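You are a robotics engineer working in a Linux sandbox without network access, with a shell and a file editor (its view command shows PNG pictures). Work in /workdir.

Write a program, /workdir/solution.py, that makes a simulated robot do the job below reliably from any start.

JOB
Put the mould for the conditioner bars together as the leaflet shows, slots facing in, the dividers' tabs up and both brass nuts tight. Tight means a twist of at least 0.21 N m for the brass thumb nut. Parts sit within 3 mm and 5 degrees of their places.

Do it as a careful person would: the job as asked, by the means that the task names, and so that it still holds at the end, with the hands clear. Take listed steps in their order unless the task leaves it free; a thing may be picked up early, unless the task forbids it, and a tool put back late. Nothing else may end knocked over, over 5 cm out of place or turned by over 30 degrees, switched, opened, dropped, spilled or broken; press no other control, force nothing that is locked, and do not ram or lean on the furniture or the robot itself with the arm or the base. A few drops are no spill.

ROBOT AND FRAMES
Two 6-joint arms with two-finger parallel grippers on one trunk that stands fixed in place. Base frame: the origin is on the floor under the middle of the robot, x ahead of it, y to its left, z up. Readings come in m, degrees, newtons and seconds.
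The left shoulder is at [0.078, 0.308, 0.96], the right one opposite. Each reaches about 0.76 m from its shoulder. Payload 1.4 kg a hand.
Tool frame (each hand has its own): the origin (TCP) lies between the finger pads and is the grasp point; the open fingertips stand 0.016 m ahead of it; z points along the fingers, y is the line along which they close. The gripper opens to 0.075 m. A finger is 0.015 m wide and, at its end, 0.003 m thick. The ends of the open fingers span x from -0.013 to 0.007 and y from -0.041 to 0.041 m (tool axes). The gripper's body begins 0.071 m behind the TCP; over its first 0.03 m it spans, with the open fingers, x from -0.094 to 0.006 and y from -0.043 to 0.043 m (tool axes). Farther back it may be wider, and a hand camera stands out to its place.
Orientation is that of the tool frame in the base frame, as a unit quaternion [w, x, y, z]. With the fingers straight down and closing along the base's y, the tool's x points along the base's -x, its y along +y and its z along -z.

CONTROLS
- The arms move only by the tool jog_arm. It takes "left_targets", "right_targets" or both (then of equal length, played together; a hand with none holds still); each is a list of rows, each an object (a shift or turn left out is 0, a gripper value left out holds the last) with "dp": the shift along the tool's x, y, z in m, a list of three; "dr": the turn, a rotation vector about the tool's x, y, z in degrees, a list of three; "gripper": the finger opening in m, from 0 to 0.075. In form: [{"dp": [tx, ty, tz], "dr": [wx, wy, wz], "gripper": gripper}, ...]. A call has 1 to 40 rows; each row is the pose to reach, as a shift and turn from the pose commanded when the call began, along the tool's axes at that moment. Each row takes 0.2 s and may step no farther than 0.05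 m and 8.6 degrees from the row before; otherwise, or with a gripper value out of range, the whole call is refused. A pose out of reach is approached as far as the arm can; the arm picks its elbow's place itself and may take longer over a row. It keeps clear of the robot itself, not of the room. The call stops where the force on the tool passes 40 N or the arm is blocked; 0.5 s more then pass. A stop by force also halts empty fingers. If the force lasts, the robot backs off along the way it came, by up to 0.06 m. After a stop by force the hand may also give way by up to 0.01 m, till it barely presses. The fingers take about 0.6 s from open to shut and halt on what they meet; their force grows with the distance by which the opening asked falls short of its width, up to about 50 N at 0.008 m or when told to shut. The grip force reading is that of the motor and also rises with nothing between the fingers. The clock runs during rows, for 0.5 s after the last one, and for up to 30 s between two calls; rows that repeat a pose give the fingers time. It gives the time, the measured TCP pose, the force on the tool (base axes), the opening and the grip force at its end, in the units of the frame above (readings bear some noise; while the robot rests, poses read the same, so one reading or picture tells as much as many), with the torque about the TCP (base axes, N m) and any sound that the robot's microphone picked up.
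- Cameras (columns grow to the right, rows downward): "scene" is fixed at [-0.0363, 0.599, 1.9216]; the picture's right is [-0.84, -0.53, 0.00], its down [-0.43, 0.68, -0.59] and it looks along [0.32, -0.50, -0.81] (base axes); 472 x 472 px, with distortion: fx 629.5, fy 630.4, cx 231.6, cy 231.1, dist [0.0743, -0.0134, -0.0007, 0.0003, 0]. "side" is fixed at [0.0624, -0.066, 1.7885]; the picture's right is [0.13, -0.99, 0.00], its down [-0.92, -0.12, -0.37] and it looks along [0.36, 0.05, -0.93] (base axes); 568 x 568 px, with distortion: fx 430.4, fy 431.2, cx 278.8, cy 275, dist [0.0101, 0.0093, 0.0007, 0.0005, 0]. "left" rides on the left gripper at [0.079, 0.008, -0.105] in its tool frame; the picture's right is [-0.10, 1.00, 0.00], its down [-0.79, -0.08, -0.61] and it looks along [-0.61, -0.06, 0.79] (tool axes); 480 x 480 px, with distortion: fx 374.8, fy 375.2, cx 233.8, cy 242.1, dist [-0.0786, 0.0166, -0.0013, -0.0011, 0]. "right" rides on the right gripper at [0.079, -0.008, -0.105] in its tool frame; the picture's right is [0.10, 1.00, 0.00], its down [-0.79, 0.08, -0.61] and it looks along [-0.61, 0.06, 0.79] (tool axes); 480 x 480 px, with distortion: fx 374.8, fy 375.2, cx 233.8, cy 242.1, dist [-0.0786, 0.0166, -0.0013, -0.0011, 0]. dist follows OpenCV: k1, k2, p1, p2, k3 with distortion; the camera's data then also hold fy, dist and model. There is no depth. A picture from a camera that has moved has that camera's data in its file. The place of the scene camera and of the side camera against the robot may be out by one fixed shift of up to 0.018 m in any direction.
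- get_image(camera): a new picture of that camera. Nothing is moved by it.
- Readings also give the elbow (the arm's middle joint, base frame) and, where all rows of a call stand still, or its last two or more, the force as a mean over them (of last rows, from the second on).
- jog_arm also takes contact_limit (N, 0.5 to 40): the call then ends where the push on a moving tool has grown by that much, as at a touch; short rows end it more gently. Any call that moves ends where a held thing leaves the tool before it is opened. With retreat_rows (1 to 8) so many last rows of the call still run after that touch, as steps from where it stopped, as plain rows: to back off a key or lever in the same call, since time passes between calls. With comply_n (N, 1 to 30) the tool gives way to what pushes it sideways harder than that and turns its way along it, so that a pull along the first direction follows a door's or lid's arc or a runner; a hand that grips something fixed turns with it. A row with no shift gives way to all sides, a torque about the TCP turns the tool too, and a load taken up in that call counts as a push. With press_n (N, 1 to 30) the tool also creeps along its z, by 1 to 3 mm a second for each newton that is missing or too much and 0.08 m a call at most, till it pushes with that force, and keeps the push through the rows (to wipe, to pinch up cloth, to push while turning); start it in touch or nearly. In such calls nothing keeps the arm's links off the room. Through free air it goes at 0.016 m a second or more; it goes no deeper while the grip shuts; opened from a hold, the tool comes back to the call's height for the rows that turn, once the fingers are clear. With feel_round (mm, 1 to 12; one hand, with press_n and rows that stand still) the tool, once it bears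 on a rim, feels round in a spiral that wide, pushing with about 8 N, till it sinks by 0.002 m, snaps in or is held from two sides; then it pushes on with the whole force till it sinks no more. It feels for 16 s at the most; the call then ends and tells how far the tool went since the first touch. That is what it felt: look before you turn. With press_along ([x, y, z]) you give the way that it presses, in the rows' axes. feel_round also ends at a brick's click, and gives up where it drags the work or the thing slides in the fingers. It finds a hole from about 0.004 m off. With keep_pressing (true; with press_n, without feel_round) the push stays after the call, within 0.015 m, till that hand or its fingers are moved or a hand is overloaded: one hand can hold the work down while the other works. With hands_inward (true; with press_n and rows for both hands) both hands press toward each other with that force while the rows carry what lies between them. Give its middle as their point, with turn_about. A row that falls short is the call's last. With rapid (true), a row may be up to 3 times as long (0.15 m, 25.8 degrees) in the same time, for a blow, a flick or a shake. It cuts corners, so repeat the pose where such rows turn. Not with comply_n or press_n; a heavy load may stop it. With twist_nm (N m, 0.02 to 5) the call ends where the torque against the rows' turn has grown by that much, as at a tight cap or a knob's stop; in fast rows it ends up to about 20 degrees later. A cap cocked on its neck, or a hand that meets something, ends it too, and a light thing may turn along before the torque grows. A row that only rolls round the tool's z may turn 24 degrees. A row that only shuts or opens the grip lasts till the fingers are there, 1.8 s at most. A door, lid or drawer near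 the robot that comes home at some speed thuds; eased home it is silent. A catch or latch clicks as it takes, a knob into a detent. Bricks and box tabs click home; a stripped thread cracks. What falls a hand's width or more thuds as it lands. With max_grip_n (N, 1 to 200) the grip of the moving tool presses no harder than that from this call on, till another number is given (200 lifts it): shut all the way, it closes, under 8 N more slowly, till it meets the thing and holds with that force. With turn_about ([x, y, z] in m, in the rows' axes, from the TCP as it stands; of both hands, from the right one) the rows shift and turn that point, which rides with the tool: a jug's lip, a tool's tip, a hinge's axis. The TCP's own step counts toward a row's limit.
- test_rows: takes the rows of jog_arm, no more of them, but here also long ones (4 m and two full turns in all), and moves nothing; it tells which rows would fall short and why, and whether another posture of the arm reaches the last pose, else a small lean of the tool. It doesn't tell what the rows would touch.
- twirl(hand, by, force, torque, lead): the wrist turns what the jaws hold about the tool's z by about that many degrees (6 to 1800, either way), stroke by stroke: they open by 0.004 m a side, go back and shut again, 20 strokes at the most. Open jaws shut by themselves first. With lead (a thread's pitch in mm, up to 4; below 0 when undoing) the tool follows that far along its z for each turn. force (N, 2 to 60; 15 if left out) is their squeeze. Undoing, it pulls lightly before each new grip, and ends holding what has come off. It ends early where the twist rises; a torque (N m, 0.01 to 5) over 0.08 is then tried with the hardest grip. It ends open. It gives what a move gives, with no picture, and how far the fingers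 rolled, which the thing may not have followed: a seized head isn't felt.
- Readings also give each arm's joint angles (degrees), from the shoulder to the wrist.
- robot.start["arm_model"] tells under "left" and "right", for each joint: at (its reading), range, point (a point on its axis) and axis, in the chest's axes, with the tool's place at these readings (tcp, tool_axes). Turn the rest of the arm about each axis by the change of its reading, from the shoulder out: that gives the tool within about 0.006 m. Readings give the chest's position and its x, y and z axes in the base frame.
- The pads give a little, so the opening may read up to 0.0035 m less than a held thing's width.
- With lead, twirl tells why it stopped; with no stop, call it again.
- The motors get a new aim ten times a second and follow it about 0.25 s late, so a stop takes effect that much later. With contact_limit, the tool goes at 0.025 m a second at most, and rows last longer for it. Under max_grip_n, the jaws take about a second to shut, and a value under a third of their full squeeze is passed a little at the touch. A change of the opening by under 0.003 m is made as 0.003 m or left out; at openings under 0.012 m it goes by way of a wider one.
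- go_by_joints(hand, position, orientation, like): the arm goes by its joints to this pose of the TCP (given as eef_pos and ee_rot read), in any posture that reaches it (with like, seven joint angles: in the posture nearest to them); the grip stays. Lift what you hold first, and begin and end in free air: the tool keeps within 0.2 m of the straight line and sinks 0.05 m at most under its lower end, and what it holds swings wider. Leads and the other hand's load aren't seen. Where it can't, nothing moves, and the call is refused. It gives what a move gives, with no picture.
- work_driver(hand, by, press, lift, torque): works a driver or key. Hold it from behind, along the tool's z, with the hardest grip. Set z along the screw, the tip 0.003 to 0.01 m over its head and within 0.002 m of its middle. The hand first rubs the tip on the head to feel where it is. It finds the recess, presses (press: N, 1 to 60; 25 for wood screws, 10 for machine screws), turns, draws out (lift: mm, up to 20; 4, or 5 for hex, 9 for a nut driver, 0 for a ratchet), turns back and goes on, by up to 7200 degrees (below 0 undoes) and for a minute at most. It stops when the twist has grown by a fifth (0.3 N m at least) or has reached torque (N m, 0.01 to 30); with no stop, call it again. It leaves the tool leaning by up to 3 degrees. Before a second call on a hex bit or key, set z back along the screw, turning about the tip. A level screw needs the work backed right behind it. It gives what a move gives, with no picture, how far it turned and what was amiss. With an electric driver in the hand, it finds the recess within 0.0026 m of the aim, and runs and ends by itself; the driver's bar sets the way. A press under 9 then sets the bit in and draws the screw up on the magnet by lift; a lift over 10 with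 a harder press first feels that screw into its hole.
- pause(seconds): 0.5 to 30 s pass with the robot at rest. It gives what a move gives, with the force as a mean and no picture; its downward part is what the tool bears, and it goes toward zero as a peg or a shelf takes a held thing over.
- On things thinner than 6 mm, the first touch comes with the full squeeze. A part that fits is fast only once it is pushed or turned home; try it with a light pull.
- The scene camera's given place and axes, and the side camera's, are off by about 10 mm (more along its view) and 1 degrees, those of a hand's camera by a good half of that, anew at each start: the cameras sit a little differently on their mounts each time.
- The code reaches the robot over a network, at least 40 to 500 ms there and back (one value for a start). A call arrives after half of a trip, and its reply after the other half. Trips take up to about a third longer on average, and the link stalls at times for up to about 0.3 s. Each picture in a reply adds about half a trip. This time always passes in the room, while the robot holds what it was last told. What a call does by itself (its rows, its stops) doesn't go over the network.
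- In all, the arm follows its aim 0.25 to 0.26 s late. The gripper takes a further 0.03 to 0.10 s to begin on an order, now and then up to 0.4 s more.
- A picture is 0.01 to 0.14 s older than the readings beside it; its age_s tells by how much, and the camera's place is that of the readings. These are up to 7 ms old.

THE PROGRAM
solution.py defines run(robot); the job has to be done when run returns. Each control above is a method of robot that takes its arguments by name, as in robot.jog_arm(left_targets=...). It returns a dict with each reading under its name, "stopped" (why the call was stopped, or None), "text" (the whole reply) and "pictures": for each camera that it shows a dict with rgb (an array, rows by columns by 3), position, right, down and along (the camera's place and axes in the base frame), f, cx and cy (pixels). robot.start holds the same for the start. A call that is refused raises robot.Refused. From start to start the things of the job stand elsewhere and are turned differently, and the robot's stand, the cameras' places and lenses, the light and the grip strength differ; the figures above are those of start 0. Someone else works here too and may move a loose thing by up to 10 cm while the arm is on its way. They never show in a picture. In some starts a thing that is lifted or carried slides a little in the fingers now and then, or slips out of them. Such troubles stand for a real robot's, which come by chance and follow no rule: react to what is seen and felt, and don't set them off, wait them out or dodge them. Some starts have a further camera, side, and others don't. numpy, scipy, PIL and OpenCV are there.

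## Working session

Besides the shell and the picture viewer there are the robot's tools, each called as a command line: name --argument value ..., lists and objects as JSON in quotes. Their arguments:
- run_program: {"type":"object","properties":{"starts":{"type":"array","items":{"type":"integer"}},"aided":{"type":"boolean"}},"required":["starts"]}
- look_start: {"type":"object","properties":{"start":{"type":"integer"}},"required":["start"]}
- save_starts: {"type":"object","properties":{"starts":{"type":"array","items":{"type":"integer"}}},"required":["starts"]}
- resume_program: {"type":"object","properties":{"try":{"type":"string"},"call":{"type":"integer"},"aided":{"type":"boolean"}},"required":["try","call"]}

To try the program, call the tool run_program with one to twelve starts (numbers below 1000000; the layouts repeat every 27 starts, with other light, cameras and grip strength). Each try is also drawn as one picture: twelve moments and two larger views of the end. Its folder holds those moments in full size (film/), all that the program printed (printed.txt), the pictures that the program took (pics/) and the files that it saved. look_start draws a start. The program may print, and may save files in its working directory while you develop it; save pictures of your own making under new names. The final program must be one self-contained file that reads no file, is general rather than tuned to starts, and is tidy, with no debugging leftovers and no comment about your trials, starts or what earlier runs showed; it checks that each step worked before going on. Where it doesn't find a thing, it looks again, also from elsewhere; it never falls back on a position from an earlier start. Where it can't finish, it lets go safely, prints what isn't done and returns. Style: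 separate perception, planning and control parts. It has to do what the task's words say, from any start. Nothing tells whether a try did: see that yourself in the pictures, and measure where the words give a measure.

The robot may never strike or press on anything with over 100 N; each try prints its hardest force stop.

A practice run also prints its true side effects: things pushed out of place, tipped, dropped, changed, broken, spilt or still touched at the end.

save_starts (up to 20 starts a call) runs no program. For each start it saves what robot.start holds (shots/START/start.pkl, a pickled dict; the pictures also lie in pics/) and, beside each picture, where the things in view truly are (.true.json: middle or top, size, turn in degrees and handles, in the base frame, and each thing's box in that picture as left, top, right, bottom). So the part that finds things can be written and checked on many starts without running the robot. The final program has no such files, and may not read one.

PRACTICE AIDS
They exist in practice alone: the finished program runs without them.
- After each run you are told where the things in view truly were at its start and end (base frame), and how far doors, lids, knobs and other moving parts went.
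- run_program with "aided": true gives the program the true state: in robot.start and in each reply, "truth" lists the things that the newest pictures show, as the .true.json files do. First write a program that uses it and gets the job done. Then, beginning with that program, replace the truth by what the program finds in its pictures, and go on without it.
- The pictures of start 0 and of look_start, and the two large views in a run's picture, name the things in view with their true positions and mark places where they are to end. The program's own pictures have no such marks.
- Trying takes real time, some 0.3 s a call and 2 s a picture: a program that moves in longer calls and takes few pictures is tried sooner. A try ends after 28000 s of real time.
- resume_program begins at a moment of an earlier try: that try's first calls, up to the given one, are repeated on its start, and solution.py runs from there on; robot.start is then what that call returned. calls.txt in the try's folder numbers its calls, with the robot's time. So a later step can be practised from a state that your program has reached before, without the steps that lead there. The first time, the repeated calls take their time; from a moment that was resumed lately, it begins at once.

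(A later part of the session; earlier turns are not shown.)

```bash
cd /workdir; cat src/k_job.py src/f_seats.py src/g_site.py; cat exp/harness.py exp/full.py
```

```text
# ======================================================================================
# Control: the job
# ======================================================================================

class Job:
    """Works through the leaflet. After a trouble, a step goes on from how things then stand."""

    def __init__(self, robot):
        self.cell = Cell(robot)
        self.estimate, self.handling = self.cell.estimate, Handling(self.cell)
        self.failures = Counter()   # of taking a part with a hand and a grasp
        self.fumbles = 0            # moves in a row that failed with the part in the hand

    def run(self):
        try:
            self.persist(self.cell.survey, 4)
            self.persist(self.site_base, 6)
            for shape, seats in SEATS.items():
                self.persist(partial(self.fit_parts, shape), 10 + 2 * len(seats))
        except Trouble as trouble:
            print(f"Giving up: {trouble}.")
        for step in (self.let_go, self.park):
            try:
                self.persist(step, 3)
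            except Trouble as trouble:
                print(f"Not cleared away: {trouble}.")
        self.report()

    def persist(self, step, attempts):
        """Calls a step till it ends without trouble."""
        for attempt in range(attempts):
            try:
                for arm in self.cell.arms.values() if attempt else []:
                    self.cell.come_clear(arm)
                return step()
            except Trouble as trouble:
                if isinstance(trouble, Lost):
                    self.cell.lose(trouble.body)
                if attempt == attempts - 1:
                    raise
                print(f"Trying again: {trouble}.")

    def site_base(self):
        """Drags the base to where the arms can reach all of its seats, unless they can already."""
        cell, arms = self.cell, self.estimate.arms
        parts = [(shape, self.estimate.where(body), cell.obstacles(body))
                 for shape in SEATS for body in cell.loose(shape)]
        site = Site(arms, parts, cell.obstacles(cell.base), cell.table)
        for _ in range(4):
            cell.find_base()
            plans = itertools.islice(site.plans(self.estimate.where(cell.base)), 30)
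            if not any(map(self.pull_base, plans)):
                break

    def pull_base(self, plan):
        """Makes a plan's pulls as far as they can be made; tells whether there was one."""
        cell = self.cell
        for count, (stud, goal) in enumerate(plan):
            cell.find_base()
            hold = hold_for_pull(self.estimate.arms, cell.obstacles(), self.estimate.where(cell.base), stud, goal)
            if hold is None:
                return count > 0
            self.handling.drag(hold, stud, goal - hold.frame[:2, 3])
        return True

    def fit_parts(self, shape):
        """Puts all parts of a shape in their places, one move at a time."""
        cell = self.cell
        for _ in range(16 * len(SEATS[shape])):
            cell.find_base()
            slack = [nut for nut in cell.seated(NUT) if not nut.tight]
            if self.carrier():
                self.leave(self.carrier())
            elif slack:
                Screwing(cell, slack[0]).tighten()
            elif not len(cell.free_seats(shape)):
                return
            elif shape in cell.last_seen or not cell.loose(shape):
                cell.search(shape)
                if not cell.loose(shape):
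                    raise Trouble(f"a {shape.name} wasn't found")
            else:
                self.take(shape)
        raise Trouble(f"the {shape.name} gets no nearer to its place")

    def carrier(self):
        return next((arm for arm in self.cell.arms.values() if arm.load), None)

    def route(self, shape, without=None, held=None):
        seats = self.estimate.where(self.cell.base) @ self.cell.free_seats(shape)
        return Route(self.estimate.arms, self.cell.obstacles(without), shape, seats, held)

    def take(self, shape):
        """Picks up the part of a shape that is easiest to bring to a free seat."""
        cell = self.cell
        bodies = [body for body in cell.loose(shape) if body.parent is cell.base][:1] or cell.loose(shape)
        route = self.route(shape, bodies[0] if len(bodies) == 1 else None)
        for regrasps in (False, True):
            if regrasps:
                route.add_regrasps(cell.table)
            cost, hold, body = min((route.best_take(self.estimate.where(body), cell.obstacles(body),
                                                    self.failures) + (body,) for body in bodies),
                                   key=lambda option: option[0])
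            if cost < REGRASP_COST + 4:
                break
        if np.isinf(cost):
            raise Lost(body, "can't be taken where it is")
        self.failures[hold.hand, hold.grasp] += 1
        self.fumbles = 0
        self.handling.pick(body, hold)
        self.failures[hold.hand, hold.grasp] -= 1

    def held_route(self, arm):
        """The route for the part in a hand, and its state there."""
        held = replace(arm.grasp, tool=inverse(arm.load.frame), cost=0.0, swings=False, leeway=1.0)
        route = self.route(arm.load.shape, held=held)
        return route, route.held_state(arm.hand)

    def leave(self, arm):
        """Takes the part in a hand to its seat or, where this grasp won't do, on to another grasp."""
        route, state = self.held_route(arm)
        if self.fumbles > 2:
            route.options[0, state] = np.inf
        if np.isinf(route.remaining[state]):
            route.add_regrasps(self.cell.table)
        self.fumbles += 1
        if np.isinf(route.remaining[state]) or self.fumbles > 5:
            self.let_go()
            raise Trouble("a part had to be put down")
        move, hold = route.best_move(state)
        if move == "rest":
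            self.handling.put_down(arm, hold)
        elif move == "pass":
            self.handling.hand_over(arm, *hold)
        elif arm.load.shape is NUT:
            Insertion(self.handling, arm, hold).start_nut()
        else:
            Insertion(self.handling, arm, hold).seat_part()
        self.fumbles = 0

    def let_go(self):
        """Sets down what a hand still holds, in any way that it can rest."""
        arm = self.carrier()
        if arm is None:
            return
        body, obstacles = arm.load, self.cell.obstacles()
        held = replace(arm.grasp, tool=inverse(body.frame), leeway=1.0)
        rotations = [rotation for group in RESTS[body.shape] for rotation in group]
        holds = Holds(self.estimate.arms, obstacles,
                      free_rests(body.shape, rotations, obstacles, self.cell.table), [held], TAKING[:1])
        state = HANDS.index(arm.hand)
        if not np.isfinite(holds.costs[:, state]).any():
            raise Trouble(f"there is no place to put the {body.shape.name} down")
        self.handling.put_down(arm, holds.hold(holds.costs[:, state].argmin(), state), by_sight=False)

    def park(self):
        for arm in self.cell.arms.values():
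            self.cell.park(arm)

    def report(self):
        undone = [f"{len(self.cell.free_seats(shape))} x {shape.name} not in place"
                  for shape in SEATS if len(self.cell.free_seats(shape))]
        undone += ["a nut not tight" for nut in self.cell.seated(NUT) if not nut.tight]
        print("Not done: " + ", ".join(undone) + "." if undone else "The mould is assembled.")


def run(robot):
    Job(robot).run()
# ======================================================================================
# Planning: where the parts belong
# ======================================================================================

def across_base(xs, z):
    return pose(np.array([(x, 0, z) for x in xs]) * MM, turns(2, np.pi / 2))


# The leaflet's steps, in their order: each shape with its poses on the base.
SEATS = {
    SIDE: pose(np.array([(0, s * GROOVE_Y, SLAB_TOP) for s in (-1, 1)]) * MM, [UPRIGHT, FLIP_Z]),
    WALL: across_base((-WIDE_SLOT_X, WIDE_SLOT_X), FLOOR_TOP),
    DIVIDER: across_base(np.arange(-2, 3) * SLOT_PITCH, FLOOR_TOP),
    BAR: across_base((-STUD_X, STUD_X), SLAB_TOP + SIDE_HEIGHT),
    NUT: across_base((-STUD_X, STUD_X), SLAB_TOP + SIDE_HEIGHT + BAR_THICK),
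}
# How far above its seat each part first meets what guides it.
ENTRY = {SIDE: 11.2 * MM, WALL: 47 * MM, DIVIDER: 47 * MM, BAR: 20 * MM, NUT: 10 * MM}
THREAD_START, THREAD_PITCH = 8 * MM, 1.25 * MM
STROKE_STEP = 4 * DEG
# The tool on a nut that it turns; pitched by the first angle, it has its wrist on the stud's axis.
ON_NUT = [pose(14 * MM * Z, FLIP_X @ turns(1, pitch * DEG)) @ pose(-7 * MM * Z) for pitch in (-14, -20, -7, 0)]


def true_seat(shape, seat, sides):
    """A seat on the base; that of a plate lies between the slots of the sides as they stand."""
    if shape not in (WALL, DIVIDER):
        return seat
    slots = [carry(side.frame, np.array([carry(inverse(side.seat), seat[None, :3, 3])[0]
                                         * (1, 0, 1) + 4.5 * MM * Y]))[0] for side in sides]
    across = (slots[1] - slots[0]) * np.sign((slots[1] - slots[0]) @ seat[:3, 0])
    return pose(np.r_[np.mean(slots, 0)[:2], seat[2, 3]], turns(2, np.arctan2(across[1], across[0])))


def stroke(kinematics, axis, tool, rise=0.0):
    """The longest clockwise sweep of a tool, given in a frame, round that frame's z axis.

    The tool must be able to rise so far from anywhere on it.
    """
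    tools = axis @ pose(rotation=turns(2, -np.arange(0, 4 * np.pi, STROKE_STEP))) @ tool
    fine = kinematics.room(kinematics.solve(np.array([tools, shifted(tools, rise * Z)]))).min(0) > 4 * DEG
    runs = np.split(np.arange(len(fine)), np.flatnonzero(np.diff(fine)) + 1)
    return tools[max((run for run in runs if fine[run[0]]), key=len, default=[])]
# ======================================================================================
# Planning: a place for the base
# ======================================================================================

PULL_COST = 1.5
GYRATION = 0.08     # the radius at which the base's friction on the table acts
# What it costs if a part can't go to its seat in the grasp that took it.
DETOURS = {SIDE: 2.5, WALL: 3.0, DIVIDER: 6.0, BAR: 1.5}


def place_of(frame):
    """A pose on the table as x, y and yaw."""
    return np.r_[frame[:2, 3], heading(frame)]


def on_table(places):
    return pose(places * (1, 1, 0) + TABLE_Z * Z, turns(2, places[..., 2]))


def stud_offsets(places, studs):
    """From the middle of the base to a stud, +1 or -1."""
    return STUD_X * MM * np.stack([studs * np.cos(places[..., 2]), studs * np.sin(places[..., 2])], -1)


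def pulled(places, studs, steps):
    """Where the base slides when a stud makes a short step."""
    offsets = stud_offsets(places, studs)
    moment = offsets[..., 0] * steps[..., 1] - offsets[..., 1] * steps[..., 0]
    turned = places + moment[..., None] / (GYRATION ** 2 + (STUD_X * MM) ** 2) * Z
    turned[..., :2] += offsets + steps - stud_offsets(turned, studs)
    return turned


class Site:
    """Finds the pulls at the base's studs that bring all the work within the arms' reach.

    parts lists the loose parts, each as its shape, its pose and the obstacles around it.
    """

    RIM = thin_out(BASE.points[abs(BASE.points[:, 2] - FEET * MM) < 1e-4], 0.02)
    RADII = np.arange(0.15, 0.8, 0.01)

    def __init__(self, arms, parts, obstacles, table):
        self.arms = arms
        self.shoulders = np.array([arm.kinematics.origin[:2] for arm in arms.values()])
        cells = obstacles.GRID.index(MAP.points)
        free = (cv2.dilate(table.astype(np.uint8), np.ones((15, 15), np.uint8))
                & (obstacles.ground[cells] == TABLE_Z) & (obstacles.things[cells] == 0))
        self.gaps = cv2.distanceTransform(free, cv2.DIST_L2, 5) * MAP.cell
        self.turning = [self.turning_costs(arm.kinematics) for arm in arms.values()]
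        self.grasps = {shape: [grasp for grasp in GRASPS[shape] if grasp.tool[2, 2] < -0.75
                               and abs(grasp.contact[0]) < 13 * MM] for shape in DETOURS}
        self.takes, self.centres = {shape: [] for shape in DETOURS}, np.zeros((0, 3))
        for shape, frame, around in parts:
            self.centres = np.vstack([self.centres, carry(frame, shape.centre[None])])
            if shape in DETOURS:
                costs = taking_holds(arms, around, shape, frame, self.grasps[shape]).costs.min(0)
                self.takes[shape] += [costs - costs.min()] if np.isfinite(costs).any() else []

    def turning_costs(self, kinematics):
        """How hard it is to screw a nut on a stud, for each distance from a shoulder."""
        foot = np.r_[kinematics.origin[:2], TABLE_Z + SEATS[NUT][0, 2, 3] + THREAD_START]
        sweeps = np.array([max(len(stroke(kinematics, pose(foot + radius * X), tool, 0.01)) for tool in ON_NUT)
                           for radius in self.RADII + 0.01]) * STROKE_STEP
        return 5 * np.pi / (sweeps + 1) + 60 * (self.RADII - 0.5).clip(0)

    def gap(self, places):
        return self.gaps[MAP.index(carry(on_table(places), self.RIM))].min(-1)

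    def radii(self, places, studs):
        """How far a stud is from each shoulder."""
        return length((places[:, :2] + stud_offsets(places, studs))[:, None] - self.shoulders)

    def rough_cost(self, places):
        return sum(np.min([np.interp(radii, self.RADII, costs)
                           for radii, costs in zip(self.radii(places, stud).T, self.turning)], 0)
                   for stud in (-1, 1))

    def cost(self, places):
        """How hard the job is with the base at each of some places."""
        bases = on_table(places)[:, None]
        gaps = length((abs(carry(inverse(bases[:, 0]), self.centres)) - BASE.high)[..., :2].clip(0))
        total = self.rough_cost(places) + 5 * ((1 - gaps / 0.07).clip(0) ** 2).sum(1)
        for shape, grasps in self.grasps.items():
            costs = seating_holds(self.arms, None, shape, bases @ SEATS[shape], grasps, LEAVING[:1]).costs
            costs = costs.reshape(len(places), len(SEATS[shape]), -1, costs.shape[1]).min(2)
            detour = costs.min(2).clip(max=20) + DETOURS[shape]
            total += np.mean([np.minimum((costs + take).min(2), detour) for take in self.takes[shape]]
                             or [detour], 0).sum(1)
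        return total

    def successors(self, places):
        """All single pulls from some places: whence, the stud, the cost, and the place reached."""
        whence, studs, angles = np.array(list(itertools.product(
            range(len(places)), (-1, 1), range(0, 360, 20)))).T
        steps, places = 0.01 * turns(2, angles * DEG)[:, :2, 0], places[whence]
        hands = self.radii(places, studs) < 0.64
        least = np.minimum(self.gap(places), 12 * MM) - 1 * MM
        out = []
        for count in range(1, 17):
            places = pulled(places, studs, steps)
            hands &= (abs(self.radii(places, studs) - 0.46) < 0.18) & (self.gap(places) > least)[:, None]
            places, whence, studs, steps, least, hands = (
                column[hands.any(1)] for column in (places, whence, studs, steps, least, hands))
            if count > 1:
                out.append((whence, studs, np.full(len(studs), PULL_COST + 0.04 * count), places))
        return [np.concatenate(column) for column in zip(*out)]

    def plans(self, base, depth=4, beam=600):
        """Plans that are better than staying, best first; each lists studs with where they go."""
        start = place_of(base)
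        places, spent, parents, studs = start[None], np.zeros(1), np.zeros(1, int), np.zeros(1)
        front = np.arange(1)
        for _ in range(depth):
            whence, pulled_studs, costs, reached = self.successors(places[front])
            whence, fresh = front[whence], len(places) + np.arange(len(whence))
            places, spent = np.vstack([places, reached]), np.r_[spent, spent[whence] + costs]
            parents, studs = np.r_[parents, whence], np.r_[studs, pulled_studs]
            front = fresh[self.promising(places[fresh], spent[fresh], beam)]
            if not len(front):
                break
        spent += abs(places[:, 2] - start[2])
        ends = self.promising(places, spent, 400)
        gains = self.cost(start[None]) - self.cost(places[ends]) - spent[ends]
        for end in ends[np.argsort(-gains)[:np.count_nonzero(gains > 0.01)]]:
            plan = []
            while end:
                plan.insert(0, (studs[end], places[end, :2] + stud_offsets(places[end], studs[end])))
                end = parents[end]
            yield plan

    def promising(self, places, spent, count):
        """Picks places that are cheap to reach, look good and differ from each other."""
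        order = np.argsort(spent + self.rough_cost(places))
        cells = np.floor(places[order] / (0.015, 0.015, 8 * DEG))
        return order[np.sort(np.unique(cells, axis=0, return_index=True)[1])[:count]]


def hold_for_pull(arms, obstacles, base, stud, goal):
    """The best hold on a stud from which the hand can take it to a goal; None if there is none."""
    frames = base @ pose(stud * STUD_X * MM * X, turns(2, np.arange(0, 180, 10) * DEG))
    before, after = (Holds(arms, around, shifted(frames, offset), GRASPS[BASE], TAKING[:1])
                     for around, offset in ((obstacles, 0 * Z), (None, np.r_[goal - frames[0, :2, 3], 0])))
    costs = before.costs + after.costs
    if np.isinf(costs.min()):
        return None
    return before.hold(*np.unravel_index(costs.argmin(), costs.shape))
import pickle,time as _time,io as _io,os as _os,functools as _ft,traceback as _tb
np.set_printoptions(precision=2,suppress=True,linewidth=200)
_LOG=[None];_ROBOT=[None]
def log(*a):
    print('[%d]'%_ROBOT[0].n,*a,file=_LOG[0],flush=True)
class Logged:
    def __init__(s,r,n=0): s.r=r;s.start=r.start;s.Refused=r.Refused;s.n=n;s.t=_time.time();s.spent=0;s.truth=r.start.get('truth');s.time=0
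    def __getattr__(s,name):
        def f(**k):
            t=_time.time();o=getattr(s.r,name)(**k);s.spent+=_time.time()-t;s.n+=1;s.time=o.get('time_s',s.time)
            if o.get('truth'): s.truth=o['truth']
            if name!='get_image':
                extra=[l for l in o['text'].split('\n') if not l.startswith(('time_s','left','right','chest'))]
                if o.get('stopped') or name in('twirl','work_driver'): log('   REPLY',name,k if name!='jog_arm' else '',' | '.join(l for l in o['text'].split('\n') if not l.startswith(('chest','left_el','right_el',{'left':'right','right':'left'}[k.get('hand') or ('left' if 'left_targets' in k else 'right')]))))
                elif extra[1:] or extra and 'stops so far' not in extra[0]: log('   REPLY',name,extra)
            return o
        return f
class _P(pickle.Pickler):
    def __init__(s,f):
        super().__init__(f);s.ids={id(v):k for k,v in globals().items() if isinstance(v,Shape) or (isinstance(v,type) and v.__module__==Shape.__module__)}
        s.ids.update({id(g):'g%s %d'%(s.ids[id(sh)],i) for sh,gs in GRASPS.items() for i,g in enumerate(gs)})
    def persistent_id(s,o):
        if isinstance(o,Logged): return 'robot'
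        return s.ids.get(id(o))
class _U(pickle.Unpickler):
    def persistent_load(s,k):
        if k=='robot': return _ROBOT[0]
        if k[0]=='g' and ' ' in k: return GRASPS[globals()[k[1:].split()[0]]][int(k.split()[1])]
        return globals()[k]
def checkpoint(state,what=''):
    with open('ck%d.pkl'%_ROBOT[0].n,'wb') as f:_P(f).dump(state)
    log('CHECKPOINT',what)
def restore_checkpoint(path):
    _ROBOT[0].n=int(path.split('ck')[-1].split('.')[0]);return _U(open(path,'rb')).load()
_NAMES={'mould base':BASE,'slotted side':SIDE,'end wall':WALL,'pink divider':DIVIDER,'clamp bar':BAR,'brass thumb nut':NUT}
def truth_error(E,b):
    T=_ROBOT[0].truth
    if not T: return ''
    T=T['things'] if isinstance(T,dict) else T
    F=E.where(b);c=carry(F,b.shape.centre[None])[0];ts=[t for t in T if _NAMES.get(t['name']) is b.shape]
    if not ts: return ''
    t=min(ts,key=lambda t:length(c-t['centre']))
    return 'est-true %s yaw %.1f tilt %.0f/%d'%(((c-t['centre'])/MM).round(1),wrap(heading(F)-(t['yaw']+(90 if b.shape in(WALL,DIVIDER,BAR) else 0))*DEG,np.pi)/DEG,np.arccos(F[2,2].clip(-1,1))/DEG,t['tilt'])
def tw(t): return '%s %s'%((t[:3]/MM).round(1),(t[3:]/DEG).round(1))
def fs(f): return 'None' if f is None else 'n%3d e%.2f col%.2f con%.2f s%.1f'%(f.count,f.edges,f.colour,f.contrast,f.surprise)
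def after(cls,name):
    def deco(g):
        old=getattr(cls,name)
        def new(*a,**k):
            return g(old,*a,**k)
        setattr(cls,name,new)
    return deco
def overlay(E,pic,scale=2):
    im=(255*(pic.rgb[...,::-1]/255)**.75).astype('u1');im=cv2.resize(im,None,fx=scale,fy=scale,interpolation=cv2.INTER_CUBIC);placed=E.scenery(pic)
    for i,(s,f) in enumerate(placed):
        if length(f[:3,3])>.4: continue
        for u in trace(pic,s,f,placed[:i]+placed[i+1:],most=500).pixels: cv2.circle(im,tuple(np.rint(((u+.5)*scale-.5)*16).astype(int)),11,(0,255,0),-1,cv2.LINE_AA,4)
    return im
_PENDING=[]
def flush_overlay():
    while _PENDING:
        E,pic,n=_PENDING.pop();_os.makedirs('ov',exist_ok=True)
        with open('ov/%03d.pkl'%n,'wb') as f:_P(f).dump((dict(f=pic.focal[0],fy=pic.focal[1],cx=pic.centre[0],cy=pic.centre[1],dist=pic.distortion,rgb=pic.rgb.astype('u1')),[(s.name,FINGERS.index(s) if s in FINGERS else 0,f) for s,f in E.scenery(pic)]))
@after(Arm,'picture')
def _(old,arm):
    flush_overlay();p=old(arm);_PENDING.append((arm.estimate,p,_ROBOT[0].n));return p
@after(Arm,'send')
def _(old,arm,*a,**k):
    flush_overlay();return old(arm,*a,**k)
@after(Arm,'follow')
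def _(old,arm,path,*a,**k):
    q0=arm.joints;r=old(arm,path,*a,**k);h=arm.hand
    log('   follow',h[0],'d',((path[-1]-q0)/DEG).round(2),'miss',((arm.joints-path[-1])/DEG).round(2),tw(twist_between(arm.kinematics.tool(path[-1]),arm.tool)),'F',arm.reply[h+'_contact_force'],'w',arm.state.opening);return r
_RAW=[]
@after(Arm,'learn')
def _(old,arm,command,drive,moved):
    _RAW.append((arm.hand,command,drive,moved,arm.reading,arm.load and (arm.load.shape.name,arm.load.frame),arm.lead.copy(),_ROBOT[0].n));old(arm,command,drive,moved)
@after(Arm,'set_grip')
def _(old,arm,o,**k):
    t=arm.tool;old(arm,o,**k);log('  grip',o,'->',arm.state.opening,arm.reply[arm.hand+'_grip_force'],'moved',tw(twist_between(t,arm.tool)))
@after(Arm,'settle')
def _(old,arm,aim,w,*a,**k):
    m=aim()[1];r=old(arm,aim,w,*a,**k);log('  settle',tw(m),'->',tw(aim()[1]),'%.1f'%r);return r
@after(Cell,'sight')
def _(old,cell,pic,b,*a,**k):
    E=cell.estimate;f0=E.relative(pic,b)[0];fits=[];fit=E.fit
    E.fit=lambda *a,**k:(fits.append(fit(*a,**k)),fits[-1])[1]
    try:r=old(cell,pic,b,*a,**k)
    finally: del E.fit
    log('  sight',b.shape.name,r,' | '.join(map(fs,fits)),'shift',tw(both(E.camera(pic))@twist_between(f0,E.relative(pic,b)[0])),truth_error(E,b));return r
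def hs(h): return '%s c%s tilt %.0f lean %.0f open %.0f at %s'%(h.hand,(h.grasp.contact/MM).round(),np.arccos(-h.tool[2,2])/DEG,h.lean/DEG,h.opening/MM,(h.frame[:3,3]/MM).round())
def stock(cell):
    for b in cell.estimate.bodies:
        F=cell.estimate.where(b)
        if b.shape is not HOLDER: log('  STOCK',b.shape.name,(cell.centre(b)/MM).round(),'yaw %.0f tilt %.0f'%(heading(F)/DEG,np.arccos(F[2,2].clip(-1,1))/DEG),'seated' if b.seat is not None else '',truth_error(cell.estimate,b))
def traced(cls,name,say=lambda *a,**k:'',done=None):
    @after(cls,name)
    def _(old,*a,**k):
        log(name.upper(),'t=%.0f'%_ROBOT[0].time,say(*a,**k))
        try: r=old(*a,**k)
        except Trouble as t:
            if not hasattr(t,'told'): t.told=1;log('TROUBLE in',name,t)
            raise
        if done: done(r,*a,**k)
        return r
def _ck(job,*a): checkpoint(job,'');return ''
traced(Job,'take',_ck);traced(Job,'leave',_ck);traced(Job,'site_base',_ck,lambda r,job:(log('SITED',(place_of(job.cell.base.frame)/(MM,MM,DEG)).round()),checkpoint(job)))
traced(Cell,'survey',done=lambda r,c:stock(c));traced(Cell,'search',lambda c,s:s.name,lambda r,c,s:stock(c));traced(Cell,'come_clear',lambda c,a:a.hand);traced(Cell,'look_round',lambda c,p,n:(p/MM).round())
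traced(Handling,'pick',lambda s,b,h:b.shape.name+' '+hs(h));traced(Handling,'put_down',lambda s,a,h,**k:hs(h));traced(Handling,'hand_over',lambda s,a,g,t:hs(g)+' -> '+hs(t))
traced(Handling,'drag',lambda s,h,stud,d:'%s stud %d by %s from %s'%(hs(h),stud,(d/MM).round(),(place_of(s.cell.base.frame)/(MM,MM,DEG)).round()),lambda r,s,*a:log('DRAGGED',(place_of(s.cell.base.frame)/(MM,MM,DEG)).round()))
traced(Insertion,'push_home',lambda s,*a:s.body.shape.name+' '+hs(s.hold)+' seat %s'%(s.seat[:2,3]/MM).round());traced(Insertion,'descend',done=lambda r,s,*a,**k:log('DESCENDED',r,tw(s.miss())))
traced(Insertion,'let_go')
traced(Screwing,'tighten',lambda s:(_ck(_JOB[0]),s.arm.hand,len(s.sweep(s.arm.hand,s.tool))*4,round(np.arccos(-s.tool[2,2])/DEG)),lambda r,s:log('TIGHTENED z %.1f'%(s.height/MM)))
_JOB=[None]
@after(Job,'run')
def _(old,job): _JOB[0]=job;old(job);stock(job.cell);checkpoint(job,'end')
@after(Arm,'twist')
def _(old,arm):
    r=old(arm);log('  TWIST %.3f lag %.2f fr %.2f'%(r,arm.kinematics.sign*(arm.command-arm.reading)[5]/DEG,arm.lead[5,1]/DEG),arm.reply[arm.hand+'_moment'],'grip',arm.reply[arm.hand+'_grip_force'],arm.state.opening,'t=%.0f'%_ROBOT[0].time);return r
_print=print
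def print(*a,file=None,**k):
    if file: _print(*a,file=file,**k)
    else:
        log('PRINT',*a)
        if not str(a[0]).startswith('Trying'): _print(*a)
def harness(main):
    def run(robot):
        _LOG[0]=open('log.txt','w');_ROBOT[0]=Logged(robot)
        try: main(_ROBOT[0])
        except Exception: log(_tb.format_exc());print(_tb.format_exc()[-400:])
        finally: flush_overlay();pickle.dump(_RAW,open('raw.pkl','wb'));r=_ROBOT[0];print('calls',r.n,'sim %.0f real %.0f robot %.0f'%(r.time,_time.time()-r.t,r.spent))
    return run
def resumed(path,site=False):
    def main(robot):
        job=restore_checkpoint(path);Cell.survey=lambda c:None
        if not site: Job.site_base=lambda j:None
        job.run()
    return main
run=harness(run)
```

```bash
cd /workdir; cat src/g_grasps.py src/f_paths.py
```

```text
# ======================================================================================
# Planning: grasps and regrasps
# ======================================================================================

# The hand comes in along its own axis from this far back; to the other hand, from farther.
APPROACH, STANDOFF = 0.045, 0.1
# By how much the fingers may open beyond a part's width, to take it and to leave it.
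TAKING, LEAVING = np.array([0.024, 0.014]), np.array([0.016, 0.010, 0.005])
LEANS = np.array([0, 10, -10, 20, -20, 30, -30, 38, -38, 46, -46]) * DEG
REGRASP_COST, HANDOVER_COST = 3.0, 4.0
SPINS = 12


@dataclass(eq=False)
class Grasp:
    tool: np.ndarray        # the tool's pose in the shape's frame
    contact: np.ndarray     # the point between the fingers, in the shape's frame
    width: float
    cost: float
    swings: bool = False    # whether leaning fingers swing the part into line as they shut
    leeway: float = 0.0     # 1 for a grasp that has been made, where less room will do


def grasp_family(contacts, lines, approaches, pitches, tips, width, swings=False):
    """Grasps that pivot about the closing line; tips is how far the fingers reach past it (mm)."""
    family = []
    for contact, line, approach, pitch, tip in itertools.product(contacts, lines, approaches, pitches, tips):
        contact = np.array(contact) * MM
        along = rot(line * pitch * DEG) @ approach
        tool = pose(contact + (tip - 16) * MM * along,
                    np.column_stack([np.cross(line, along), line, along]))
        cost = 6 * abs(contact[0]) + 0.04 * max(9 - tip, 0)
        family.append(Grasp(tool, contact, width * MM, cost, swings))
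    return family


PITCHES, FINE_PITCHES, FLAT_PITCHES = range(-40, 41, 10), range(-45, 46, 5), (-40, -20, 0, 20, 40)
XS, YS, ZS = (X, -X), (Y, -Y), (Z, -Z)
GRASPS = {
    BASE: grasp_family([(0, 0, 48)], YS, [-Z], PITCHES, [10], 8),   # on a stud, from its foot
    SIDE: (grasp_family([(x, 0, 42) for x in (-36, -12, 12, 36)], YS, [-Z], PITCHES, [13], 14, True)
           + grasp_family([(x, 0, 27.5) for x in (-30, 0, 30)], ZS, YS, FLAT_PITCHES, [2], 55)),
    WALL: (grasp_family([(x, 0, 38) for x in (-14, 0, 14)], YS, [-Z], FINE_PITCHES, [11], 10, True)
           + grasp_family([(0, 0, 18)], XS, YS, FLAT_PITCHES, [3, 0], 67)),
    DIVIDER: (grasp_family([(0, 0, 58)], YS, [-Z], FINE_PITCHES, [12], 3)
              + grasp_family([(0, 0, 22)], XS, YS, FLAT_PITCHES, [0.5, -2, -5], 67)),
    BAR: (grasp_family([(0, 0, 5)], YS, [-Z], FINE_PITCHES, [4], 34)
          + grasp_family([(-22, 0, 5), (22, 0, 5)], YS, ZS, FLAT_PITCHES, [3.5, 0], 34)
          + grasp_family([(-22, 0, 5), (22, 0, 5)], ZS, YS, FLAT_PITCHES, [8], 10)),
    NUT: (grasp_family([(0, 0, 14)], YS, [-Z], np.arange(-180, 180, 7.5), [9, 5], 27.3)
          + grasp_family([(0, 0, 11)], YS, [-Z], np.arange(90, 271, 7.5), [3], 27.3)),
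}
# Turns that leave a shape as it was.
SYMMETRIES = {shape: pose(rotation=turns(2, np.arange(count) * 2 * np.pi / count))
              for shape, count in ((SIDE, 1), (WALL, 2), (DIVIDER, 2), (BAR, 2), (NUT, 24))}
# The ways in which a part may be put down between two grasps.
STOPOVERS = {SIDE: [UPRIGHT], WALL: [UPRIGHT], DIVIDER: [ON_BACK], BAR: [UPRIGHT],
             NUT: [UPRIGHT, FLIP_X, turns(1, np.pi / 2), turns(1, np.pi / 2)]}


def posture_cost(kinematics, tools, least=3 * DEG):
    """A small cost that grows near the joints' limits, and is infinite with less room than least."""
    room = kinematics.room(kinematics.solve(tools))
    return np.where(room > least, 0.8 * np.exp(-room.clip(0) / (9 * DEG)), np.inf)


def backed_off(tools, distance=APPROACH):
    return shifted(tools, -distance * tools[..., :3, 2])


def leaned(tools, pivots, angles):
    """Tool poses swung about level lines, through the pivots, that cross the closing line."""
    axes = unit(np.cross(Z, tools[..., :3, 1]))
    swing = Rotation.from_rotvec((axes * angles[..., None]).reshape(-1, 3)).as_matrix()
    return pose(pivots, swing.reshape(tools.shape[:-2] + (3, 3))) @ shifted(tools, -pivots)


def squared_up(shape, frame, line):
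    """A pose; a round part's is turned about its axis till its y axis comes nearest to a line."""
    if shape is not NUT:
        return frame
    return frame @ pose(rotation=turns(2, np.arctan2(-frame[:3, 0] @ line, frame[:3, 1] @ line)))


def reaching(frames, grasp, leans):
    """Where leaning hands reach round an upright part."""
    return leaned(frames @ grasp.tool, carry(frames, grasp.contact[None])[..., 0, :], leans)


def tipping(frames, grasp, leans):
    """Where those hands end if they tip the part into line, over the edge of its foot."""
    feet = carry(frames, grasp.contact[None] * (1, 1, 0))[..., 0, :]
    return shifted(leaned(frames @ grasp.tool, feet, leans),
                   grasp.width / 2 * abs(np.sin(leans))[..., None] * Z)


@dataclass
class Hold:
    """A hand on a part: the part's pose, the grasp, and how the hand leans as it takes it."""
    hand: str
    frame: np.ndarray
    grasp: Grasp
    lean: np.float64
    opening: float

    @property
    def tool(self):
        return reaching(self.frame, self.grasp, self.lean)


class Holds:
    """The cost of each state, that is each hand with each grasp, on a part at each of some poses.

    The hand must be able to back off and to rise from there, and may tilt only so far.
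    Without obstacles, only its reach counts.
    """

    def __init__(self, arms, obstacles, frames, grasps, margins, leans=LEANS[:1], rise=0.02,
                 tilt=63 * DEG, facing=False):
        self.frames, self.states = frames, list(itertools.product(HANDS, grasps))
        self.leans, self.margins = np.array(list(itertools.product(leans, margins))).T
        self.obstacles, self.rise, self.tilt, self.facing = obstacles, rise, tilt, facing
        table = np.array([self._costs(arms[hand], grasp) for hand, grasp in self.states])
        self.costs, self.ways = table.min(2).T, table.argmin(2).T

    def _openings(self, grasp):
        return np.minimum(grasp.width + self.margins + 0.03 * abs(np.sin(self.leans)), WIDE_OPEN)

    def _costs(self, arm, grasp):
        frames = np.repeat(self.frames[:, None], len(self.leans), 1)
        tools = frames @ grasp.tool
        live = (abs(tools[..., 2, 1]) < 0.4) | self.facing
        live &= (self.leans == 0) | grasp.swings & (frames[..., 2, 2] > 0.97)
        if self.leans.any():
            tools = reaching(frames, grasp, self.leans)
        tilts = np.arccos(np.clip(-tools[..., 2, 2], -1, 1))
        live &= tilts < self.tilt
        if self.facing:
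            live &= arm.kinematics.sign * tools[..., 1, 2] > 0.4
        costs = np.where(live, grasp.cost + 0.4 * tilts ** 2 + 0.6 * abs(self.leans)
                         + 15 * (self.margins.max() - self.margins), np.inf)
        for moved in (lambda t: t, backed_off,
                      lambda t: backed_off(t, STANDOFF) if self.facing else shifted(t, self.rise * Z)):
            live = np.isfinite(costs)
            if live.any():
                costs[live] += posture_cost(arm.kinematics, moved(tools[live]),
                                            (3 - 2.5 * grasp.leeway) * DEG) / 2
        openings = self._openings(grasp)
        for opening in np.unique(openings):
            live = np.isfinite(costs) & (openings == opening)
            if self.obstacles and live.any():
                points = hand_points(arm.eye, opening, coarse=len(frames) > 60)
                clearance = self.obstacles.clearance(tools[live], points, floor_weight=3)
                if self.leans.any():
                    clearance = np.minimum(clearance, 2 * MM + self.obstacles.clearance(
                        tipping(frames, grasp, self.leans)[live], points, floor_weight=3))
                costs[live] += np.where(clearance >= -4 * MM * grasp.leeway,
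                                        np.exp(-clearance.clip(0) / (3 * MM)), np.inf)
        return costs

    def hold(self, place, state):
        (hand, grasp), way = self.states[state], self.ways[place, state]
        return Hold(hand, self.frames[place], grasp, self.leans[way], self._openings(grasp)[way])


def taking_holds(arms, obstacles, shape, frame, grasps):
    """The holds on a part that rests at a pose; a round one may be taken from any side."""
    frames = squared_up(shape, frame, np.cross(Z, frame[:3, 2]))[None]
    if shape is NUT:
        frames = frames @ SYMMETRIES[NUT][:12]
    return Holds(arms, obstacles, frames, grasps, TAKING, LEANS if shape in (SIDE, WALL) else LEANS[:1],
                 rise=HOLDER.high[2] * (shape is DIVIDER))


def seating_holds(arms, obstacles, shape, seats, grasps, margins):
    """The holds on a part in each of some seats, each way round that it fits.

    A hold on a nut must also let the hand turn it far enough to start it.
    """
    frames = (seats[..., None, :, :] @ SYMMETRIES[shape]).reshape(-1, 4, 4)
    holds = Holds(arms, obstacles, frames, grasps, margins, rise=ENTRY[shape] + 0.02,
                  tilt=(33 if shape is NUT else 52) * DEG)
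    if shape is NUT:
        count = len(SYMMETRIES[NUT])
        shares = np.isfinite(holds.costs).reshape(-1, count, len(holds.states)).mean(1).repeat(count, 0)
        holds.costs += np.where(shares > 0.3, 3 * (0.65 - shares).clip(0), np.inf)
    return holds


def free_rests(shape, rotations, obstacles, table, count=96):
    """Random poses in which a shape would rest firmly on one level, clear of everything.

    They come in runs of SPINS; those of a round part share their place and how it lies.
    """
    spots = MAP.points[table & (MAP.points[..., 0] < 0.62)]
    run = SPINS if shape is NUT else 1
    frames = []
    for spot in spots[RANDOM.integers(len(spots), size=8 * count * SPINS // run)]:
        rotation = turns(2, RANDOM.uniform(0, 2 * np.pi)) @ rotations[RANDOM.integers(len(rotations))]
        frames += [resting(shape, spin @ rotation, spot, obstacles.ground[obstacles.GRID.index(spot)])
                   for spin in turns(2, np.arange(run) * 2 * np.pi / run)]
    frames = np.array(frames)
    points = thin_out(shape.points, 12 * MM)
    around = carry(frames, (points - shape.centre) * (1 + 0.014 / (shape.high - shape.centre))
                   + shape.centre)
    fine = (np.ptp(obstacles.ground[obstacles.GRID.index(around)], axis=1) == 0) & table[MAP.index(around)].all(1)
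    fine[fine] = obstacles.clearance(frames[fine], points, floor_weight=0) >= 14 * MM
    frames = frames[fine.reshape(-1, run).all(1).repeat(run)]
    return frames[:min(count, len(frames) // SPINS) * SPINS]


def meeting_places(shape, obstacles, count=2500):
    """Random poses of a shape in the air between the arms."""
    rotations = Rotation.random(count, random_state=RANDOM).as_matrix()
    centres = RANDOM.uniform((0.33, -0.06, 0.85), (0.48, 0.06, 0.92), (count, 3))
    frames = pose(centres - rotations @ shape.centre, rotations)
    return frames[obstacles.clearance(frames, thin_out(shape.points, 12 * MM)) >= 24 * MM]


def gap_between(first, second):
    """About how far two open hands on one part stay apart; each is given as its eye and its hold."""
    gaps = []
    for (eye, hold), (other_eye, other_hold) in ((first, second), (second, first)):
        points = carry(inverse(other_hold.grasp.tool) @ hold.grasp.tool,
                       hand_points(eye, hold.opening, coarse=True))
        gaps += [shape.depth(carry(inverse(frame), points)).min()
                 for shape, frame in hand_pieces(other_eye, other_hold.opening)]
    return min(gaps)


class Route:
    """The cost that remains, from each state, till a part is in one of some seats.

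    At first only the direct ways count. A grasp that a hand has now may be given as held.
    """

    def __init__(self, arms, obstacles, shape, seats, held=None):
        self.arms, self.obstacles, self.shape = arms, obstacles, shape
        self.grasps = GRASPS[shape] + [held] * (held is not None)
        self.seated = seating_holds(arms, obstacles, shape, seats, self.grasps, LEAVING)
        self.options = np.array([self.seated.costs.min(0)] + [[np.inf] * len(self.seated.states)] * 2)
        self.takeable = np.array([0 if grasp.leeway == 0 else np.inf for _, grasp in self.seated.states])

    @property
    def remaining(self):
        return self.options.min(0)

    def add_regrasps(self, table):
        """Lets the part also be put down and taken anew, or handed over."""
        frames = free_rests(self.shape, STOPOVERS[self.shape], self.obstacles, table)
        self.resting = Holds(self.arms, self.obstacles, frames, self.grasps, TAKING[:1], rise=0.01)
        self.meeting, self.handovers = self._handovers()
        all_round = (self.shape is NUT) & (abs(frames[:, 2, 2]) > 0.9)
        for _ in range(6):
            onward = self.remaining + self.takeable
            takes = (self.resting.costs + onward).min(1)
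            takes = np.where(all_round, takes.reshape(-1, SPINS).min(1).repeat(SPINS), takes)
            self.via_rest = self.resting.costs + REGRASP_COST + takes[:, None]
            self.via_hand = self.handovers + onward
            self.options[1:] = self.via_rest.min(0, initial=np.inf), self.via_hand.min(1)

    def _handovers(self):
        """The holds in the air, and the cost of each handover from one state to another."""
        count = len(self.grasps)
        handovers = np.full((2 * count, 2 * count), np.inf)
        if self.shape is NUT:
            return None, handovers
        meeting = Holds(self.arms, self.obstacles, meeting_places(self.shape, self.obstacles),
                        self.grasps, TAKING[:1], facing=True)
        for left in range(count):
            live = np.flatnonzero(np.isfinite(meeting.costs[:, left]))
            costs = (meeting.costs[live, left, None] + meeting.costs[live, count:]).min(0, initial=np.inf)
            for right in count + np.flatnonzero(np.isfinite(costs)):
                pair = [(self.arms[hand].eye, meeting.hold(0, state))
                        for hand, state in zip(HANDS, (left, right))]
                if pair[0][1].grasp.tool[:3, 2] @ pair[1][1].grasp.tool[:3, 2] < 0.3:
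                    gap = gap_between(*pair)
                    if gap > 7 * MM:
                        handovers[left, right] = handovers[right, left] = (
                            HANDOVER_COST + costs[right - count] + 3 * np.exp(-gap / (8 * MM)))
        return meeting, handovers

    def best_take(self, frame, obstacles, failures):
        """The cost and the hold of the best way to take a part that rests at a pose.

        failures counts how often each state has been tried in vain.
        """
        holds = taking_holds(self.arms, obstacles, self.shape, frame, self.grasps)
        totals = holds.costs + self.remaining + [1.5 * failures[state] for state in holds.states]
        place, state = np.unravel_index(totals.argmin(), totals.shape)
        return totals[place, state], holds.hold(place, state)

    def held_state(self, hand):
        return self.seated.states.index((hand, self.grasps[-1]))

    def best_move(self, state):
        """What to do next from a state: "seat" or "rest" with its hold, or "pass" with both."""
        option = self.options[:, state].argmin()
        if option == 0:
            return "seat", self.seated.hold(self.seated.costs[:, state].argmin(), state)
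        if option == 1:
            return "rest", self.resting.hold(self.via_rest[:, state].argmin(), state)
        taker = self.via_hand[state].argmin()
        place = (self.meeting.costs[:, state] + self.meeting.costs[:, taker]).argmin()
        return "pass", (self.meeting.hold(place, state), self.meeting.hold(place, taker))
# ======================================================================================
# Planning: free space, paths and viewpoints
# ======================================================================================

def thin_out(points, cell):
    """One of the points in each cube of a lattice."""
    return points[np.unique(np.floor(points / cell), axis=0, return_index=True)[1]]


WIDE_OPEN = 0.075
PARTS_TOP = BOARD_Z + DIVIDER.high[2]
FINGER_POINTS = [np.vstack([finger.corners, thin_out(finger.points, 4 * MM),
                            thin_out(finger.skin, 9 * MM)]) for finger in FINGERS]


def hand_points(eye, opening, coarse=False):
    """Points all over a gripper with its wrist and camera, in the tool frame."""
    stalk = np.linspace((0, 0, -0.12), eye[:3, 3] - 0.02 * Z, 8)
    body = np.vstack([PALM.corners, PALM.skin, WRIST.corners, WRIST.skin, stalk,
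                      carry(eye, CAMERA.corners), carry(eye, CAMERA.skin)])
    fingers = [points + s * opening / 2 * Y for points, s in zip(FINGER_POINTS, (-1, 1))]
    if coarse:
        return np.vstack([thin_out(body, 45 * MM)] + [points[:20] for points in fingers]
                         + [thin_out(points, 18 * MM) for points in fingers])
    return np.vstack([body] + fingers)


class Obstacles:
    """The table's contents as height maps, for telling how clear of them points are."""

    GRID = Grid(2 * MM)
    MARGINS = np.array([0, 2, 4, 8, 14, 24]) * MM

    def __init__(self, boards, backdrop, placed):
        grid = self.GRID
        on_board = cv2.dilate(boards.astype(np.uint8), np.ones((3, 3)))[MAP.index(grid.points)]
        self.ground = np.where(on_board, BOARD_Z, TABLE_Z)
        behind = grid.points[..., 0] - backdrop[MAP.index(grid.points[0])[1]]
        heights = np.where(behind > 0, TABLE_Z + 0.03 + 3 * behind, 0).astype(np.float32)
        solids = [carry(frame, solid.corners) for shape, frame in placed for solid in shape.solids]
        self.things = np.zeros(grid.shape, np.float32)
        for corners in sorted(solids, key=lambda corners: corners[:, 2].max()):
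            grid.fill(self.things, corners, float(corners[:, 2].max()))
        heights = np.maximum(heights, self.things)
        sizes = 2 * np.rint(self.MARGINS / grid.cell).astype(int) + 1
        self.grown = np.stack([cv2.dilate(heights, cv2.getStructuringElement(cv2.MORPH_ELLIPSE, (k, k)))
                               for k in sizes], -1)

    def clearance(self, frames, points, floor_weight=1.0):
        """For each frame, about how far its points stay from everything; 24 mm at most.

        The distance to the table or a board counts floor_weight times, or not at all for 0.
        """
        out = []
        for start in range(0, len(frames), 200):
            world = carry(frames[start:start + 200], points).astype(np.float32)
            cells = self.GRID.index(world)
            gaps = (world[..., 2:] - self.grown[cells]).min(1)
            floor = floor_weight * (world[..., 2] - self.ground[cells]).min(1) if floor_weight else 1
            out.append(np.minimum(np.minimum(gaps, self.MARGINS).max(1), floor))
        return np.concatenate(out + [[]])


def backdrop_line(boards, placed):
    """For each column of the map, the x from which on nothing is known to be free.

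    The leaflet and whatever else stands behind the work lies beyond this line.
    """
    covered = boards.astype(np.uint8)
    for shape, frame in placed:
        MAP.fill(covered, carry(frame, shape.corners), 1)
    farthest = (covered * MAP.points[..., 0]).max(0).astype(np.float32)
    return np.maximum(cv2.dilate(farthest[None], np.ones((1, 61)))[0] + 0.045, 0.6)


def table_top(boards, backdrop, base):
    """Mask of where the table is known to be, from what rests on it."""
    resting_points = np.vstack([MAP.points[boards], carry(base, BASE.corners)[:, :2]])
    low, high = resting_points.min(0), resting_points.max(0)
    x, y = MAP.points[..., 0], MAP.points[..., 1]
    return boards | (x > low[0] + 5 * MM) & (x < backdrop) & (y > low[1]) & (y < high[1])


def straight(start, end, step=8 * MM):
    """Tool poses along a straight line, without the first."""
    twist = twist_between(start, end)
    count = int(max(length(twist[:3]) / step, length(twist[3:]) / (2.5 * DEG))) + 1
    return np.array([twisted(start, twist * k / count) for k in range(1, count + 1)])


def swept(start, end, step=2.5 * DEG):
    """Joint angles along a straight line in joint space, without the first."""
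    return np.linspace(start, end, int(abs(end - start).max() / step) + 2)[1:]


def raised(kinematics, tool, height):
    """Joint angles on the way up by a height, drawn in toward the shoulder where need be."""
    inward = unit((kinematics.origin - tool[:3, 3]) * (1, 1, 0))
    path = [kinematics.solve(tool)]
    for lift in np.linspace(0, height, int(height / 0.01) + 1)[1:]:
        options = kinematics.solve(shifted(tool, lift * Z + np.outer(np.linspace(0, 0.1, 51), inward)))
        fine = kinematics.room(options) > min(kinematics.room(path[0]), 4 * DEG) - 1e-3
        if not fine.any():
            return None
        path.append(options[fine.argmax()])


def plan_path(kinematics, obstacles, points, start, goal):
    """The lowest way up, across and down between two postures that keeps the points clear.

    A long way passes over the height of the loose parts, too, since they may have been moved.
    Gives the clearance on the way across, and the path.
    """
    tools = kinematics.tool(np.array([start, goal]))
    distance = length(tools[1, :2, 3] - tools[0, :2, 3])
    wanted = 14 * MM if distance > 0.03 else min(14 * MM, *obstacles.clearance(tools, points))
    ends = []
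    for tool in tools:
        lifts = [raised(kinematics, tool, height) for height in (0, 0.02, 0.04, 0.07, 0.1, 0.13, 0.17)]
        ends.append([lift for lift in lifts if lift is not None])
    best, best_clearance = None, -np.inf
    for up, down in sorted(itertools.product(*ends), key=lambda pair: len(pair[0]) + len(pair[1])):
        across = swept(up[-1], down[-1])
        tools = kinematics.tool(across)
        clearance = obstacles.clearance(tools, points).min()
        if distance > 0.1:
            clearance = min(clearance, max(carry(tools, points)[..., 2].min() - PARTS_TOP, 5 * MM))
        if clearance > best_clearance:
            best, best_clearance = np.vstack([up[1:], across, down[::-1][1:]]), clearance
        if clearance > wanted - 0.1 * MM:
            break
    return best_clearance, best


def plan_way(kinematics, obstacles, points, start, goal):
    """A clear path between two postures, if need be by way of a high one; None without one."""
    clearance, path = plan_path(kinematics, obstacles, points, start, goal)
    if clearance > 3 * MM:
        return path
    slew, roll = (start + goal)[[0, 5]] / 2 / DEG
    for radius, height, tilt in ((0.42, 0.98, 20), (0.34, 0.97, 0), (0.5, 1.02, 45)):
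        via = polar_posture(kinematics, slew, radius, height, tilt, roll)
        legs = [plan_path(kinematics, obstacles, points, *ends) for ends in ((start, via), (via, goal))]
        if min(legs[0][0], legs[1][0]) > clearance:
            clearance, path = min(legs[0][0], legs[1][0]), np.vstack([legs[0][1], legs[1][1]])
    return path if clearance > 0 else None


def view_postures(kinematics, eye, target, distances, elevations=(88, 72, 56, 42)):
    """Postures whose camera has a point in the open part of its picture.

    Gives the joint angles, the tool poses and the directions of sight.
    """
    tilt = turns(0, 17 * DEG)
    distance, elevation, azimuth, roll = np.array(list(itertools.product(
        distances, elevations, range(0, 360, 30), range(0, 360, 20)))).T
    sight = turns(2, azimuth * DEG) @ turns(1, (90 + elevation) * DEG)
    cameras = pose(target - distance[:, None] * sight[..., 2], sight @ turns(2, roll * DEG) @ tilt.T)
    tools = cameras @ inverse(eye)
    joints = kinematics.solve(tools)
    fine = kinematics.room(joints) > 5 * DEG
    return joints[fine], tools[fine], sight[fine, :, 2]


def polar_posture(kinematics, slew, radius, height, tilt, roll):
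    """Joint angles that put the tool at a place around its shoulder; angles in degrees."""
    bearing = turns(2, kinematics.sign * slew * DEG)
    rotation = (bearing @ turns(1, -tilt * DEG) @ np.diag([-1.0, 1, -1])
                @ turns(2, kinematics.sign * roll * DEG))
    return kinematics.solve(pose(kinematics.origin * (1, 1, 0) + bearing @ X * radius + height * Z,
                                 rotation))


PARKING = (-40, 0.30, 0.96, 0, -30)
SURVEY = [(-24, 0.31, 0.95, 0, 0), (-22, 0.44, 0.94, 8, 0), (-24, 0.57, 0.94, 30, -95),
          (16, 0.57, 0.94, 26, -80), (4, 0.46, 0.94, 10, 10), (-2, 0.57, 0.94, 28, 90),
          (42, 0.58, 0.94, 30, 95), (52, 0.44, 0.93, 3, 70), (36, 0.45, 0.94, 10, 0),
          (44, 0.33, 0.95, 0, 10), (26, 0.30, 0.92, 12, -20), (5, 0.30, 0.95, 0, 0)]
```

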